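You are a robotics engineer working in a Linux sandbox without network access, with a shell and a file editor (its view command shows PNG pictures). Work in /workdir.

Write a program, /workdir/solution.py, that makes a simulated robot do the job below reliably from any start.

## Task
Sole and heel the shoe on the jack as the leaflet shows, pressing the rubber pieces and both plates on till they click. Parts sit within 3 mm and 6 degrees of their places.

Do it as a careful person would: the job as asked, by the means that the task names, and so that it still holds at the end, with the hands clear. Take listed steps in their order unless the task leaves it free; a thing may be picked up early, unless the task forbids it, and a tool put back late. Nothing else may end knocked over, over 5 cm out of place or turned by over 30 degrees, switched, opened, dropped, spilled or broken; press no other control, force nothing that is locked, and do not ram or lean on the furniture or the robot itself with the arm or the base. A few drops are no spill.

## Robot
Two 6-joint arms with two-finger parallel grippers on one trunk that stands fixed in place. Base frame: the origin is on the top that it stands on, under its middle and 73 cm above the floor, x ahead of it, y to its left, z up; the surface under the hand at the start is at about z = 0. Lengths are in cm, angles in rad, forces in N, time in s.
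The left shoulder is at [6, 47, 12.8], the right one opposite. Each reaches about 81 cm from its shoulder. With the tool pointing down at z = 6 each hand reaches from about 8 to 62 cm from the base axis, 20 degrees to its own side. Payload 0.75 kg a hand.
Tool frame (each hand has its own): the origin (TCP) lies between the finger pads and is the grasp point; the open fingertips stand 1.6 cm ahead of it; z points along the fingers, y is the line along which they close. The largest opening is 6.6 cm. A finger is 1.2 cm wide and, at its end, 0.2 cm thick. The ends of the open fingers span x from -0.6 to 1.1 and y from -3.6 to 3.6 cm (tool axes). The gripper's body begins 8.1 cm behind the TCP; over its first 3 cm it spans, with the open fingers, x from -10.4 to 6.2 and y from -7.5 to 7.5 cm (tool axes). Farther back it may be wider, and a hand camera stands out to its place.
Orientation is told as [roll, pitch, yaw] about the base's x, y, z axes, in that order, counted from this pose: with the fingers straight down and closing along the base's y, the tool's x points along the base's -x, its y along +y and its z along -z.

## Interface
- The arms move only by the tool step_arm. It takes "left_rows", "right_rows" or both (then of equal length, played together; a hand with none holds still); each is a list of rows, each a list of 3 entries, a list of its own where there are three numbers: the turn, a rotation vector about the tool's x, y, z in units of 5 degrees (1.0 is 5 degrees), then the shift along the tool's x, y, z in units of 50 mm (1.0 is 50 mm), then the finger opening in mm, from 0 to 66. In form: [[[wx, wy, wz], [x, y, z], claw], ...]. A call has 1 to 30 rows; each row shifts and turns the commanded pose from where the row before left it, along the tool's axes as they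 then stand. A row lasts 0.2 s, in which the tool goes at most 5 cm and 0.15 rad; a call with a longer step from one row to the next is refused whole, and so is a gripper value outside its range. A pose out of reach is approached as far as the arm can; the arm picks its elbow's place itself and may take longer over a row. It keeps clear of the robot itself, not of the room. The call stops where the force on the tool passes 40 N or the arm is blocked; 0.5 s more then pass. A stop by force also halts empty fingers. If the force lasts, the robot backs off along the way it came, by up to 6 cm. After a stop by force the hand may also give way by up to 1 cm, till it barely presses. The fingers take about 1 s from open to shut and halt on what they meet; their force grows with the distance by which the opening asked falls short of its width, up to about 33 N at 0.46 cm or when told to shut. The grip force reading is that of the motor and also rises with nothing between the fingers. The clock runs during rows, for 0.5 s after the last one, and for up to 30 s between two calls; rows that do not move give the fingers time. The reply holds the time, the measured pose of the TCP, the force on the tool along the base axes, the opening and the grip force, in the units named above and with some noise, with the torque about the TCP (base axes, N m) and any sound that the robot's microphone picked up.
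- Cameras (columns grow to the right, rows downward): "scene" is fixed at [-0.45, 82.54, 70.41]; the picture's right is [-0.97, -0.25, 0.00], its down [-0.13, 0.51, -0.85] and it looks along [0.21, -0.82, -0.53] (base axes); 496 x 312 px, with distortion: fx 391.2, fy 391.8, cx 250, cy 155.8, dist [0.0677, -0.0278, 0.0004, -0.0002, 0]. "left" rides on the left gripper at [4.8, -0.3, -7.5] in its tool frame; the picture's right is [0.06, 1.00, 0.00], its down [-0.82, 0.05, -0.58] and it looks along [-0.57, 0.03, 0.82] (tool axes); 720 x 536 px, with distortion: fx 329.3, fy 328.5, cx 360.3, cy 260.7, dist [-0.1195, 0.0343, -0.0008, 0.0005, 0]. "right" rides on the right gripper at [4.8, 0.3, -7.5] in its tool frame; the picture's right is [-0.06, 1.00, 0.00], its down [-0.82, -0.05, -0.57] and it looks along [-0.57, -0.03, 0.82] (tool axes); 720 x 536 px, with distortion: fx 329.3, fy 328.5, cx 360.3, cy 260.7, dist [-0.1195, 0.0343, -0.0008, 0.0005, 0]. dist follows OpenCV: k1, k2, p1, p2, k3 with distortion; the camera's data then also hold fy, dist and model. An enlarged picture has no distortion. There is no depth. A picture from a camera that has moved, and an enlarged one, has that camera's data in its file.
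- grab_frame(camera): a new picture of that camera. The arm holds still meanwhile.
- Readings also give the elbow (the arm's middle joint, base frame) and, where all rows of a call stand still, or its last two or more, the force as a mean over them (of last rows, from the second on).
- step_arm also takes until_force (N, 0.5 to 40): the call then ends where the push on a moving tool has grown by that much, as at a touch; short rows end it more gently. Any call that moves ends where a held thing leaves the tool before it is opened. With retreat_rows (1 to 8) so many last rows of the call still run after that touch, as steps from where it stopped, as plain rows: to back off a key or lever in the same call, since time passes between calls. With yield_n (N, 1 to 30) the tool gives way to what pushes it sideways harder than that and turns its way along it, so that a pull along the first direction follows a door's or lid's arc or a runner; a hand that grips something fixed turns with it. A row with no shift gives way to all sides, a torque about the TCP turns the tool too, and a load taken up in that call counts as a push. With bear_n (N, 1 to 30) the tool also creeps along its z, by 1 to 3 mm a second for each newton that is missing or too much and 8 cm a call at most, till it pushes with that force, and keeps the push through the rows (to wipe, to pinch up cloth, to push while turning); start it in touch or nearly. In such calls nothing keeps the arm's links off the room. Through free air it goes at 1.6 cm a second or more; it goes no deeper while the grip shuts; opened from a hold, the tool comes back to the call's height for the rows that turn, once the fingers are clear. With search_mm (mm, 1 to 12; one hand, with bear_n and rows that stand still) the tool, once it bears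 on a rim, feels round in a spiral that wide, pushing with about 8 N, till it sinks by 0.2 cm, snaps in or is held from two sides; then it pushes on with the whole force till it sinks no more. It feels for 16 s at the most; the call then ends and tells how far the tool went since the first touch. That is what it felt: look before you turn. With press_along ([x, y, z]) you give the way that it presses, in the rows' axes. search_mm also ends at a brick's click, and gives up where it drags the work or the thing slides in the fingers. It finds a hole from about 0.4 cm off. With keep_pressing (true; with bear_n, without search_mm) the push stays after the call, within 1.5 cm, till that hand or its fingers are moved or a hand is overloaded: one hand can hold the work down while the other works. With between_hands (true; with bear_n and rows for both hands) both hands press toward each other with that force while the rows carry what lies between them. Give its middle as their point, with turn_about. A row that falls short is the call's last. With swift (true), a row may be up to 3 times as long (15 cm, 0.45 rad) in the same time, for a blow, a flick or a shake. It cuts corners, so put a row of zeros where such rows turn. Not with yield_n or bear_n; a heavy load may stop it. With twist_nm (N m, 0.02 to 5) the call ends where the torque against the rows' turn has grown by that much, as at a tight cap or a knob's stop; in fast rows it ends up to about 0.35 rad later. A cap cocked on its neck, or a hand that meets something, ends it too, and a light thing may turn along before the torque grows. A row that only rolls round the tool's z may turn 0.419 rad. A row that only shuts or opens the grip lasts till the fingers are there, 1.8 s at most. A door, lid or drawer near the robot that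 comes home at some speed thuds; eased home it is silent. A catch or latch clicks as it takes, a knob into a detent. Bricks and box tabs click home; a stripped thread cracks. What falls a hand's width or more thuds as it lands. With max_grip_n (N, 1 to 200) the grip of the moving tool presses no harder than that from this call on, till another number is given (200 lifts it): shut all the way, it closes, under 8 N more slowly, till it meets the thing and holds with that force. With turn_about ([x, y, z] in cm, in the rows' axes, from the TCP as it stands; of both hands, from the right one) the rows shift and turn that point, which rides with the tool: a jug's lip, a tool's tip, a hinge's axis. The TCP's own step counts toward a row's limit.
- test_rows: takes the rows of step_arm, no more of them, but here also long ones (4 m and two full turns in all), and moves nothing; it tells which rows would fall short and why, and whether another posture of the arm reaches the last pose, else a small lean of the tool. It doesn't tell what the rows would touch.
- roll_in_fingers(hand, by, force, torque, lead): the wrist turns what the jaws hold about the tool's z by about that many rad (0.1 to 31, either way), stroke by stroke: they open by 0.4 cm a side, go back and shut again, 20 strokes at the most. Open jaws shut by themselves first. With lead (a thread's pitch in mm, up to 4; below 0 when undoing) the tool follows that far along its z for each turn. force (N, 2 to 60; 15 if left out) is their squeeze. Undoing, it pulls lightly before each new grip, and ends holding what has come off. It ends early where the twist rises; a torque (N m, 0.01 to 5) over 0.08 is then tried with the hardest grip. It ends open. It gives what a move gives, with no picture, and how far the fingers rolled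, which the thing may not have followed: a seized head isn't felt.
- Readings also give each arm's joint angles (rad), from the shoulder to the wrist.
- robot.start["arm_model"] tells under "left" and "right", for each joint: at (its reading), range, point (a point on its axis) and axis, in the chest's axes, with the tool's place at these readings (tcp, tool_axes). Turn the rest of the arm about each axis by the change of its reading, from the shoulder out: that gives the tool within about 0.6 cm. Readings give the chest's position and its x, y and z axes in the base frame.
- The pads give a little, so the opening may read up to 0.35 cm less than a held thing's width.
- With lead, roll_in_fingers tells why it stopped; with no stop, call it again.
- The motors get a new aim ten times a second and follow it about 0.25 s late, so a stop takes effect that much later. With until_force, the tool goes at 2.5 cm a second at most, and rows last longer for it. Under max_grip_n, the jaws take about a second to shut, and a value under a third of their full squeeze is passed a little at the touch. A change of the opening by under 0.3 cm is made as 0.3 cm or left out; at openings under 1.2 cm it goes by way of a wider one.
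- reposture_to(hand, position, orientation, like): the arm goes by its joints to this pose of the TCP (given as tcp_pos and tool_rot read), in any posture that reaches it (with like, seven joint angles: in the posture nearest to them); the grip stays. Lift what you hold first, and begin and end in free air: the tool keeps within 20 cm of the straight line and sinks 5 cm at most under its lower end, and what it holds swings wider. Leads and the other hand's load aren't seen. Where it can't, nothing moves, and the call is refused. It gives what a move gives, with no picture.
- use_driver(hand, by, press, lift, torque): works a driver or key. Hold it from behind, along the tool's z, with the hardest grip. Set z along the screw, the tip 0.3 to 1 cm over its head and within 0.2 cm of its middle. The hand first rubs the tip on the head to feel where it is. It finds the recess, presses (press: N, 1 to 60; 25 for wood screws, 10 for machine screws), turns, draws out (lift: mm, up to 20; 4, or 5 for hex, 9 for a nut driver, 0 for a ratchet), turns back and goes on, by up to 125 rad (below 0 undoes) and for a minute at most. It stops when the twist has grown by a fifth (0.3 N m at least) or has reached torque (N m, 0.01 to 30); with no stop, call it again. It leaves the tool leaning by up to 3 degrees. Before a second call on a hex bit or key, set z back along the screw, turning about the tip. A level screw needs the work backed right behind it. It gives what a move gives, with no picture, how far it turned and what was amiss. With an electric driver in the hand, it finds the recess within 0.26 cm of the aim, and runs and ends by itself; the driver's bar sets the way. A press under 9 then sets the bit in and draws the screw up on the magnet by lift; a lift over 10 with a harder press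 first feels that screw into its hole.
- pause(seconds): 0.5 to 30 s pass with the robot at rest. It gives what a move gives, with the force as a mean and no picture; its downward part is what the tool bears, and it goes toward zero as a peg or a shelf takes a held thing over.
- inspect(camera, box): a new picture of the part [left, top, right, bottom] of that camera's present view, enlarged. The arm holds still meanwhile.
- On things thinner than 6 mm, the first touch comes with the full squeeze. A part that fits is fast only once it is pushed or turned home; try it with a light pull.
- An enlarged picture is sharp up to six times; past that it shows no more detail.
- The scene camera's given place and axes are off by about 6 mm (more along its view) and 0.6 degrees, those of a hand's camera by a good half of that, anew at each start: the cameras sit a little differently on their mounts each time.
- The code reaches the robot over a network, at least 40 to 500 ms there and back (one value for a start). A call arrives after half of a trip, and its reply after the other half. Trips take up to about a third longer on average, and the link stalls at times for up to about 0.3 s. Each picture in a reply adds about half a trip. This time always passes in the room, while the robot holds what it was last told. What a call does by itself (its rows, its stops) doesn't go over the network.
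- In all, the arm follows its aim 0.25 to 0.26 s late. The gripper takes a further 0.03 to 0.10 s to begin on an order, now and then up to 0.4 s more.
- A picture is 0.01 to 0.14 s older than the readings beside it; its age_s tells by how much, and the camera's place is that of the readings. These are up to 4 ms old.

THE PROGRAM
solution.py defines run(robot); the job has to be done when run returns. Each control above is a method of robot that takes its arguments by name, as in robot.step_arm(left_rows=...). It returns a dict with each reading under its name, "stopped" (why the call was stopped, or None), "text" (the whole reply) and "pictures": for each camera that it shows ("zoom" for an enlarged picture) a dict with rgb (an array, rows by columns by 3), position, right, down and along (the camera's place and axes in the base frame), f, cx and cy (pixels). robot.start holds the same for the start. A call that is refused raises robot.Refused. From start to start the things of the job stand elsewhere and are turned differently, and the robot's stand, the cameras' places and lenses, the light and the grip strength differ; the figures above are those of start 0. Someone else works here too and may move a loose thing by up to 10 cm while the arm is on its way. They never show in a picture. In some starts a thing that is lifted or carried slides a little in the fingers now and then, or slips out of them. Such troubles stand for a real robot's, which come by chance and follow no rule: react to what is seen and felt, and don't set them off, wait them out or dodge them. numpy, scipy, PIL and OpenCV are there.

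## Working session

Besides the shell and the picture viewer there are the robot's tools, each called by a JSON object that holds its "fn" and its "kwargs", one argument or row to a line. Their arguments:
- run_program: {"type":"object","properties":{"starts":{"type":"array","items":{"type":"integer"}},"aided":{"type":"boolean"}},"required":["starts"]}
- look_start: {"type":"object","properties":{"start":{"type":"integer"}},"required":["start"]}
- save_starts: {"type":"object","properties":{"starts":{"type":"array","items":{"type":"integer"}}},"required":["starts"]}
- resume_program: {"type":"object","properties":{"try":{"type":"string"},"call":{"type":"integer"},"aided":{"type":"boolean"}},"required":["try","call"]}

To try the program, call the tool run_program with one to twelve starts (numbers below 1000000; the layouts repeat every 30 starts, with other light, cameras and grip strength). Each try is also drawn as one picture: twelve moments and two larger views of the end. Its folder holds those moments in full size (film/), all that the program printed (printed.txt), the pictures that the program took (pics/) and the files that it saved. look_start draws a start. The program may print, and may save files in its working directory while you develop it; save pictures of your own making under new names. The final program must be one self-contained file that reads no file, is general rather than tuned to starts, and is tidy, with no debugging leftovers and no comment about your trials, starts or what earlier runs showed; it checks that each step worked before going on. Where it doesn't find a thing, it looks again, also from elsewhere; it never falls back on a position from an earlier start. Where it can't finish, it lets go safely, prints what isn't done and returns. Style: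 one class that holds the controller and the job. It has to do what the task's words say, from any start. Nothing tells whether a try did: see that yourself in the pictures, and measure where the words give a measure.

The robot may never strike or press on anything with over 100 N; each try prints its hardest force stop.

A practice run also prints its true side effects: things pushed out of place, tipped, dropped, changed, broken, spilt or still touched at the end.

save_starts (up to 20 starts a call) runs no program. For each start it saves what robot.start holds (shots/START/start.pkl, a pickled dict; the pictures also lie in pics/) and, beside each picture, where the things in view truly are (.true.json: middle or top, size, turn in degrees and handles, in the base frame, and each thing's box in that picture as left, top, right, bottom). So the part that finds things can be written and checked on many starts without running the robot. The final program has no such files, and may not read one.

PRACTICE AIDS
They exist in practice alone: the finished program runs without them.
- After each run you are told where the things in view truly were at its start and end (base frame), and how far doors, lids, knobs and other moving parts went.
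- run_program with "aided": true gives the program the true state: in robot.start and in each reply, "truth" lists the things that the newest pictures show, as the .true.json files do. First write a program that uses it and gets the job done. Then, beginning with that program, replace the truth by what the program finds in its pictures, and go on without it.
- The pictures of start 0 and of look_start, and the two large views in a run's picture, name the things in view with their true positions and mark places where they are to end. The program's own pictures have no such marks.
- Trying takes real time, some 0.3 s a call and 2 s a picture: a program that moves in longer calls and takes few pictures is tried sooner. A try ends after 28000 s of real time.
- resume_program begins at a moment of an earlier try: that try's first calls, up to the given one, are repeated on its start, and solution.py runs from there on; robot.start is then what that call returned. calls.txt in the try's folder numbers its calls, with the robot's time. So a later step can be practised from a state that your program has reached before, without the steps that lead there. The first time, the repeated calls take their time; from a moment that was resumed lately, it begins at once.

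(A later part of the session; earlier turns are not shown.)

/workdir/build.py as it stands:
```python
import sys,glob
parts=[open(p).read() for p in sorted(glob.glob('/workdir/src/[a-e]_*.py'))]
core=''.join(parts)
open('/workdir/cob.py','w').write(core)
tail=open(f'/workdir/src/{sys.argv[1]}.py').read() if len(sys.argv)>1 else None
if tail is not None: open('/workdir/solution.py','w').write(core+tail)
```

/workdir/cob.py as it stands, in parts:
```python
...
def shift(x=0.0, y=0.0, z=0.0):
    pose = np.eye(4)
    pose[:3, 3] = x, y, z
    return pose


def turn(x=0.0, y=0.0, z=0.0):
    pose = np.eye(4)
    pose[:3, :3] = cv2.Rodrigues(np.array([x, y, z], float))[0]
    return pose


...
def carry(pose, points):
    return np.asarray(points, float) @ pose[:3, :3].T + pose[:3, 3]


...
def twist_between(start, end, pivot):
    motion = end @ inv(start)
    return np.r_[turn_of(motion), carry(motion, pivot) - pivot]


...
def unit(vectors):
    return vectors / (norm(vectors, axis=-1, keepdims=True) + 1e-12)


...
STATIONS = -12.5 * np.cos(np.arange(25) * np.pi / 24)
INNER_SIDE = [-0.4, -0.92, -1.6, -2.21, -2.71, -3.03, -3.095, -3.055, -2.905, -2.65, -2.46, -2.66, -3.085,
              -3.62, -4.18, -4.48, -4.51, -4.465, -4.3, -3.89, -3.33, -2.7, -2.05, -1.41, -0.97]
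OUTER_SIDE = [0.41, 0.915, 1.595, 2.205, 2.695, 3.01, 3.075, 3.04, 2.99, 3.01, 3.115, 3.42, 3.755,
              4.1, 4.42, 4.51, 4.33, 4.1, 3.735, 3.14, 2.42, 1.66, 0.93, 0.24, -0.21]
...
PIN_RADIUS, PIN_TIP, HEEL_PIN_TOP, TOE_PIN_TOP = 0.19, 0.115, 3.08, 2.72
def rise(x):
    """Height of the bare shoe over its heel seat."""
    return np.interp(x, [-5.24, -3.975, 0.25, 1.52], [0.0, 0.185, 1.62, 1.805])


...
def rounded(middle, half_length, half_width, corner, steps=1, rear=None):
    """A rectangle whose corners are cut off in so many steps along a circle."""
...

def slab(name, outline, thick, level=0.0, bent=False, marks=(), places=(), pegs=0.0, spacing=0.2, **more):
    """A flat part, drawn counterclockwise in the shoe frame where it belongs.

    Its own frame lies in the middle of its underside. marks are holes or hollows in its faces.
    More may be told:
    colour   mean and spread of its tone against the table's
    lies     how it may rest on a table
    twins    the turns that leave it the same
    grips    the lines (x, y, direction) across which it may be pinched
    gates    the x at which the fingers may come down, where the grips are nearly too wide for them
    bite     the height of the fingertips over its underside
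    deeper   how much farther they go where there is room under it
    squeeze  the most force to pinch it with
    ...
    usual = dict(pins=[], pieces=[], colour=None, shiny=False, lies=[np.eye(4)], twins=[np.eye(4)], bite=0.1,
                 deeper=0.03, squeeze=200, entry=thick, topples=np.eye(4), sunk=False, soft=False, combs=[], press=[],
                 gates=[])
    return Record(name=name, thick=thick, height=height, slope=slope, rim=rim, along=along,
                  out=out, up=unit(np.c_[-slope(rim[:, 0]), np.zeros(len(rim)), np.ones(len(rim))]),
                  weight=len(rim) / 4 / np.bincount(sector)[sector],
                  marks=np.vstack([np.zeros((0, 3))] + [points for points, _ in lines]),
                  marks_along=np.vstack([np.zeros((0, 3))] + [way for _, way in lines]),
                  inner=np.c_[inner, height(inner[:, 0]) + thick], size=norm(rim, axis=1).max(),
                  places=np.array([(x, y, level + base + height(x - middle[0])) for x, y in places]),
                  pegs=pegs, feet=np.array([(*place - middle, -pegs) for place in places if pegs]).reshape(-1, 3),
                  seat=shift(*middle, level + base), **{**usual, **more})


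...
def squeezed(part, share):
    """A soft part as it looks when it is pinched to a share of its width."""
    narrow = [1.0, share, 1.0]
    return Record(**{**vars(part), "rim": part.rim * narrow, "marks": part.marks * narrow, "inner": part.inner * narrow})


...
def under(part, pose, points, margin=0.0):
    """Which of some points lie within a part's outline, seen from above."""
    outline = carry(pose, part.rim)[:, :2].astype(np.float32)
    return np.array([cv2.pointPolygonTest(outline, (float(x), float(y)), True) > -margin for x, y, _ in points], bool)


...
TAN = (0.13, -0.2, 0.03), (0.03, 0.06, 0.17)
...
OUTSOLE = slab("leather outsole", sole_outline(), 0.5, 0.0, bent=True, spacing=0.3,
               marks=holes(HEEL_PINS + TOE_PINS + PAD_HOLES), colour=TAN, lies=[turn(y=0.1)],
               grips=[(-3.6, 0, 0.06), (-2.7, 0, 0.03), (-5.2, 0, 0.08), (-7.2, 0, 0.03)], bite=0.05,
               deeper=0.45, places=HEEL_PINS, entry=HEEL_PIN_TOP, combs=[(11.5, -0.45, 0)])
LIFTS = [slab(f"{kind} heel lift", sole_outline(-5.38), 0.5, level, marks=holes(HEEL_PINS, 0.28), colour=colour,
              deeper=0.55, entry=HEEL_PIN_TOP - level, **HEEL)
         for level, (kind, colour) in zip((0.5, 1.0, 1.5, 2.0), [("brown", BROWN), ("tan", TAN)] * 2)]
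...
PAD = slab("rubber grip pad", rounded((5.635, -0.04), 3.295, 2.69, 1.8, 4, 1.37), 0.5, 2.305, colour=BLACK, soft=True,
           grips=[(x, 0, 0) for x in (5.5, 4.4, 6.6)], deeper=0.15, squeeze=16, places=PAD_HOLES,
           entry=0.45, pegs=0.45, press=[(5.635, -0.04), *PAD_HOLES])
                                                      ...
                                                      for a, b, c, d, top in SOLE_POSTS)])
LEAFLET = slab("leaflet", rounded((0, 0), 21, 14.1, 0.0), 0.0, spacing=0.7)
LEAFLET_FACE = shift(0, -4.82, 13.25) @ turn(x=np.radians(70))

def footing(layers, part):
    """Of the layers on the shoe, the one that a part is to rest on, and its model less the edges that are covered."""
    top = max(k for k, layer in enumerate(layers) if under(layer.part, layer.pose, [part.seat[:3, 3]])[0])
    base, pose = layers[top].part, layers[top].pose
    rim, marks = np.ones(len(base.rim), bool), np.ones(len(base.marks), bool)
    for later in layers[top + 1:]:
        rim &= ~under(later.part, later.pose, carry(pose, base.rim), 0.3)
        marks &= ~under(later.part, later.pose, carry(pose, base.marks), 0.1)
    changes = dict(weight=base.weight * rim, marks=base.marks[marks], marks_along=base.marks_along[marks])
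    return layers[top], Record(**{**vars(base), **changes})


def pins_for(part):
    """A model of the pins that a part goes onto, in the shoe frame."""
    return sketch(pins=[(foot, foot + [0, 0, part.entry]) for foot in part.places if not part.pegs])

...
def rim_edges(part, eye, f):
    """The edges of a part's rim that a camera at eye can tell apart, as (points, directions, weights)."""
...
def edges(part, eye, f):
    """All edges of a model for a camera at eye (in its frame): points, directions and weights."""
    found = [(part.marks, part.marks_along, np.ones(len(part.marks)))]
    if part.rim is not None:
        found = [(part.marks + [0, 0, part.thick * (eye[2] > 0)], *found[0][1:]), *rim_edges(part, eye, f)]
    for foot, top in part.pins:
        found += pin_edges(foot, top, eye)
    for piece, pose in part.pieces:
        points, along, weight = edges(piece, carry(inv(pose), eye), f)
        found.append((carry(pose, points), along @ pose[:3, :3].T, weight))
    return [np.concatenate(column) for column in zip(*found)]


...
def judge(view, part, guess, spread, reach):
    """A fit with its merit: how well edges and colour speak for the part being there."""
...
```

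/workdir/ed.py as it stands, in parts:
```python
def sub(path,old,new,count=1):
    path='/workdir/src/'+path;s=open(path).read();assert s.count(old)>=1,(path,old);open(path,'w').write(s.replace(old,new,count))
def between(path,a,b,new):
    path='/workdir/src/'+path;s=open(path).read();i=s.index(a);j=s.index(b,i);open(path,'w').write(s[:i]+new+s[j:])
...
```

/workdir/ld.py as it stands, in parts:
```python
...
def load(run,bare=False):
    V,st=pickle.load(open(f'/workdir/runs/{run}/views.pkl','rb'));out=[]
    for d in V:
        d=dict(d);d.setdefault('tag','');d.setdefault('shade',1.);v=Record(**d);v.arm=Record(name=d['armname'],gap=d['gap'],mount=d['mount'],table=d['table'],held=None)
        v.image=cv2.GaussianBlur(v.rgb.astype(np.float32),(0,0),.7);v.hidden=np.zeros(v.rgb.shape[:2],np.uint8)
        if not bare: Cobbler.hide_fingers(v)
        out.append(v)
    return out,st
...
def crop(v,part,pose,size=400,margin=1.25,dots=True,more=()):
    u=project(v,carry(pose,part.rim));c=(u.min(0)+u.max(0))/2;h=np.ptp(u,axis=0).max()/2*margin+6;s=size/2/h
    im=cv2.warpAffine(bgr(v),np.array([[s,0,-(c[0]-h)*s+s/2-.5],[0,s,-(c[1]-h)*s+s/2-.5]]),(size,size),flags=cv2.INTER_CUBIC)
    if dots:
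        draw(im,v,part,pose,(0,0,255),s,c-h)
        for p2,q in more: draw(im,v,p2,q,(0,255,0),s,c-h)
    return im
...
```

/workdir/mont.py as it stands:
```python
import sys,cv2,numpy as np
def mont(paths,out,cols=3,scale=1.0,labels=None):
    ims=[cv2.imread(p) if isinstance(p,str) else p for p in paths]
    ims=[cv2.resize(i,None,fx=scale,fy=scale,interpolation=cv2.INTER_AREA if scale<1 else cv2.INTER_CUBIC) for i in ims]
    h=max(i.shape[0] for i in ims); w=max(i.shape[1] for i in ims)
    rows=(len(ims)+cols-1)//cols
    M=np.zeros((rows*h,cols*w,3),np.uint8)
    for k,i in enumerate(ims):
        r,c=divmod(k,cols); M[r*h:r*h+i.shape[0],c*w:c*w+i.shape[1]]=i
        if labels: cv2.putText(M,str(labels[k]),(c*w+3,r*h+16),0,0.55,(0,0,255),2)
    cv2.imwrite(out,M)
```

```bash
cd /workdir && rm -rf src_v1 && cp -r src src_v1 && cat ed.py && cat > e1.py <<'E'
from ed import *
# ---- shapes: fine details
sub(B,'''def slab(name, outline, thick, level=0.0, bent=False, marks=(), places=(), pegs=0.0, spacing=0.2, **more):''',
'''def stitches(side, inset):
    """Both edges of each stitch along one side of the outsole."""
    x = np.linspace(-4.5, 11.9, 800)
    seam = np.c_[x, np.interp(x, STATIONS, side) + inset, rise(x) + 0.5]
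    way = np.gradient(seam, axis=0)
    length = np.cumsum(norm(way, axis=1))
    return [(seam[k] + np.cross(unit(way[k]), (0, 0, edge)), unit(way[k]), (0, 0, 1))
            for k in np.searchsorted(length, np.arange(0, length[-1], 0.45)) for edge in (-0.057, 0.057)]


def ribs(middle, face):
    """The foot and the top of both flanks of each rib on the grip pad."""
    return [((middle + 0.706 * k + 0.18 * flank, y, face + z), (0, 1, 0), (flank, 0, 0))
            for k, flank, y, z in itertools.product(range(-3, 4), (-1, 1), (-1.4, -0.5, 0.5, 1.4), (0, 0.08))]


def slab(name, outline, thick, level=0.0, bent=False, marks=(), details=(), places=(), pegs=0.0, spacing=0.2, **more):''')
sub(B,'''marks are holes or hollows in its faces.
    More may be told:''','''marks are holes or hollows in its faces, and
    details are edges that show only from near by, each as (point, direction, the way it faces).
    More may be told:''')
sub(B,'''                  inner=np.c_[inner,''','''                  details=np.reshape(details, (-1, 3, 3)) - [(*middle, level + base), (0, 0, 0), (0, 0, 0)],
                  inner=np.c_[inner,''')
sub(B,'''    return Record(**{**vars(part), "rim": part.rim * narrow, "marks": part.marks * narrow, "inner": part.inner * narrow})''',
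'''    return Record(**{**vars(part), **{key: vars(part)[key] * narrow for key in ("rim", "marks", "details", "inner")}})''')
sub(B,'''colour=TAN, lies=[turn(y=0.1)],
''','''colour=TAN, lies=[turn(y=0.1)],
               details=stitches(INNER_SIDE, 0.48) + stitches(OUTER_SIDE, -0.48),
''')
sub(B,'''deeper=0.55, entry=HEEL_PIN_TOP - level''','''deeper=0.35, entry=HEEL_PIN_TOP - level''')
sub(B,'''           grips=[(x, 0, 0) for x in (5.5, 4.4, 6.6)], deeper''','''           details=ribs(5.635, 2.805), grips=[(x, 0, 0) for x in (5.5, 4.4, 6.6)], deeper''')
sub(B,'''rounded((0, 0), 21, 14.1, 0.0)''','''rounded((0, 0), 21, 14.85, 0.0)''')
sub(B,'''shift(0, -4.82, 13.25) @ turn(x=np.radians(70))''','''shift(0, -5.56, 13.5) @ turn(x=np.radians(68))''')
between(B,'''    rim, marks = np.ones(len(base.rim), bool)''','''def pins_for''','''
    def bare(points, margin):
        covered = [under(later.part, later.pose, carry(pose, points), margin) for later in layers[top + 1:]]
        return ~np.any(covered + [np.zeros(len(points), bool)], axis=0)

    marks = bare(base.marks, 0.1)
    changes = dict(weight=base.weight * bare(base.rim, 0.3), marks=base.marks[marks], marks_along=base.marks_along[marks],
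                   details=base.details[bare(base.details[:, 0], 0.3)])
    return layers[top], Record(**{**vars(base), **changes})


''')
sub(C,'''*rim_edges(part, eye, f)]
''','''*rim_edges(part, eye, f)]
        points, along, facing = part.details.transpose(1, 0, 2)
        shown = ((unit(eye - points) * facing).sum(axis=1) > 0.3) & (f > 22 * norm(eye - points, axis=1))
        found.append((points[shown], along[shown], np.ones(shown.sum())))
''')
E
PYTHONPATH=. python e1.py && python build.py x_first && cat > t.py <<'E'
from ld import *
import cob
d=np.load('dashes.npy');m=OUTSOLE.details[:,0].reshape(-1,2,3).mean(1)[:,:2]+OUTSOLE.seat[:2,3]
k=norm(d[:,None]-m,axis=2).argmin(1);al=OUTSOLE.details[::2,1,:2][k];e=d-m[k]
print('along',(e*al).sum(1)[::3].round(2));print('across',np.cross(al,e)[::3].round(2))
V,st=load('035_start48');V2,_=load('034_start53');V3,_=load('035_start30')
own=lambda v:Record(**{**vars(v),'pose':v.mount})
H=[v for v in V+V2+V3 if v.held and v.held[0]=='rubber grip pad'][::3]
for h in (0.04,.08,.12,.16):
  for half in (.16,.2):
    det=np.array([((0.706*k+half*f,y,.5+z),(0,1,0),(f,0,0)) for k,f,y,z in itertools.product(range(-3,4),(-1,1),(-1.4,-.5,.5,1.4),(0,h))])
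    P_=Record(**{**vars(PAD),'details':det});S=[]
    for v in H:
        sh=squeezed(P_,min((v.gap+.09)/5.38,1))
        S.append(max(judge(own(v),sh,shift(x)@v.held[1],[.01,.08,.03,.2,.03,.1],.2).support for x in (-.2,0,.2)))
    print(h,half,np.mean(S).round(3),np.round(S,2))
E
python t.py 2>&1 | grep -v Warn | cut -c1-200
```

```text
def sub(path,old,new,count=1):
    path='/workdir/src/'+path;s=open(path).read();assert s.count(old)>=1,(path,old);open(path,'w').write(s.replace(old,new,count))
def between(path,a,b,new):
    path='/workdir/src/'+path;s=open(path).read();i=s.index(a);j=s.index(b,i);open(path,'w').write(s[:i]+new+s[j:])
A,B,C,D,E,F='a_base.py','b_shapes.py','c_vision.py','d_control.py','e_job.py','e_job2.py'
  print('along',(e*al).sum(1)[::3].round(2));print('across',np.cross(al,e)[::3].round(2))
along [-0.    0.02  0.02  0.01  0.01  0.02  0.08  0.02  0.03  0.01  0.02  0.03  0.02  0.02  0.01  0.    0.   -0.    0.02  0.02  0.01  0.    0.01]
across [ 0.02 -0.    0.03 -0.    0.01  0.   -0.02 -0.04 -0.02 -0.01 -0.01  0.    0.01  0.   -0.01 -0.    0.02  0.   -0.03 -0.02 -0.   -0.02 -0.02]
0.04 0.16 0.723 [0.8  0.84 0.61 0.57 0.61 0.67 0.75 0.83 0.6  0.59 0.56 0.76 0.74 0.74 0.73 0.75 0.75 0.72 0.75 0.76 0.8  0.82 0.82 0.74 0.78]
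0.04 0.2 0.731 [0.8  0.84 0.61 0.54 0.61 0.67 0.75 0.84 0.6  0.59 0.56 0.71 0.8  0.79 0.8  0.8  0.81 0.76 0.79 0.79 0.74 0.75 0.81 0.76 0.77]
0.08 0.16 0.712 [0.8  0.84 0.59 0.54 0.74 0.63 0.74 0.77 0.65 0.63 0.61 0.76 0.72 0.72 0.71 0.73 0.73 0.72 0.71 0.7  0.74 0.74 0.81 0.72 0.76]
0.08 0.2 0.719 [0.8  0.84 0.64 0.62 0.74 0.63 0.75 0.77 0.6  0.58 0.54 0.71 0.77 0.77 0.76 0.77 0.77 0.72 0.75 0.76 0.7  0.72 0.79 0.73 0.75]
0.12 0.16 0.712 [0.8  0.84 0.63 0.51 0.69 0.6  0.82 0.75 0.66 0.65 0.65 0.76 0.72 0.72 0.71 0.72 0.73 0.72 0.7  0.7  0.75 0.72 0.79 0.71 0.75]
0.12 0.2 0.72 [0.8  0.84 0.57 0.65 0.69 0.6  0.82 0.75 0.68 0.67 0.66 0.74 0.74 0.73 0.72 0.74 0.71 0.69 0.7  0.7  0.78 0.78 0.8  0.71 0.76]
0.16 0.16 0.686 [0.8  0.84 0.53 0.5  0.71 0.58 0.8  0.74 0.54 0.53 0.53 0.74 0.72 0.72 0.71 0.72 0.73 0.7  0.7  0.7  0.71 0.67 0.77 0.71 0.74]
0.16 0.2 0.688 [0.8  0.84 0.52 0.5  0.71 0.58 0.8  0.74 0.52 0.51 0.5  0.76 0.72 0.71 0.72 0.72 0.71 0.69 0.7  0.7  0.74 0.75 0.82 0.72 0.75]
```

```bash
cd /workdir && cat > t.py <<'E'
from ld import *
from mont import mont
V,st=load('035_start48');V2,_=load('034_start53');V3,_=load('035_start30')
own=lambda v:Record(**{**vars(v),'pose':v.mount})
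H=[v for v in V+V2+V3 if v.held and v.held[0]=='rubber grip pad'][::3]
ims=[]
for k in (2,3,6,9,14,22):
    v=H[k];sh=squeezed(PAD,min((v.gap+.09)/5.38,1))
    r=max((judge(own(v),sh,shift(x)@v.held[1],[.01,.08,.03,.2,.03,.1],.2) for x in (-.2,0,.2)),key=lambda r:r.support)
    o=own(v);o.rgb=np.clip((v.rgb/255.)**.55*255,0,255).astype(np.uint8)
    ims.append(crop(o,sh,r.pose,600,1.1));print(k,v.call,v.gap,r.support,twist_between(v.held[1],r.pose,np.zeros(3)))
mont(ims,'v/a.png',3,1,list('abcdef'))
E
python t.py
```

```text
2 641 4.4 0.603529533918868 [ 0.    -0.004  0.     0.005 -0.002  0.01 ]
3 652 5.32 0.5624948066500897 [-0.     0.009  0.004  0.028 -0.005 -0.009]
6 700 5.32 0.7548723682745463 [ 0.001 -0.009 -0.    -0.191 -0.001  0.132]
9 772 5.29 0.6175665051093814 [ 0.001 -0.019 -0.002  0.03   0.005  0.06 ]
14 480 5.3 0.7485126074979649 [-0.003  0.029  0.001 -0.04  -0.002  0.043]
22 603 4.38 0.7882225361921642 [ 0.004  0.005  0.004  0.107 -0.002 -0.093]
```

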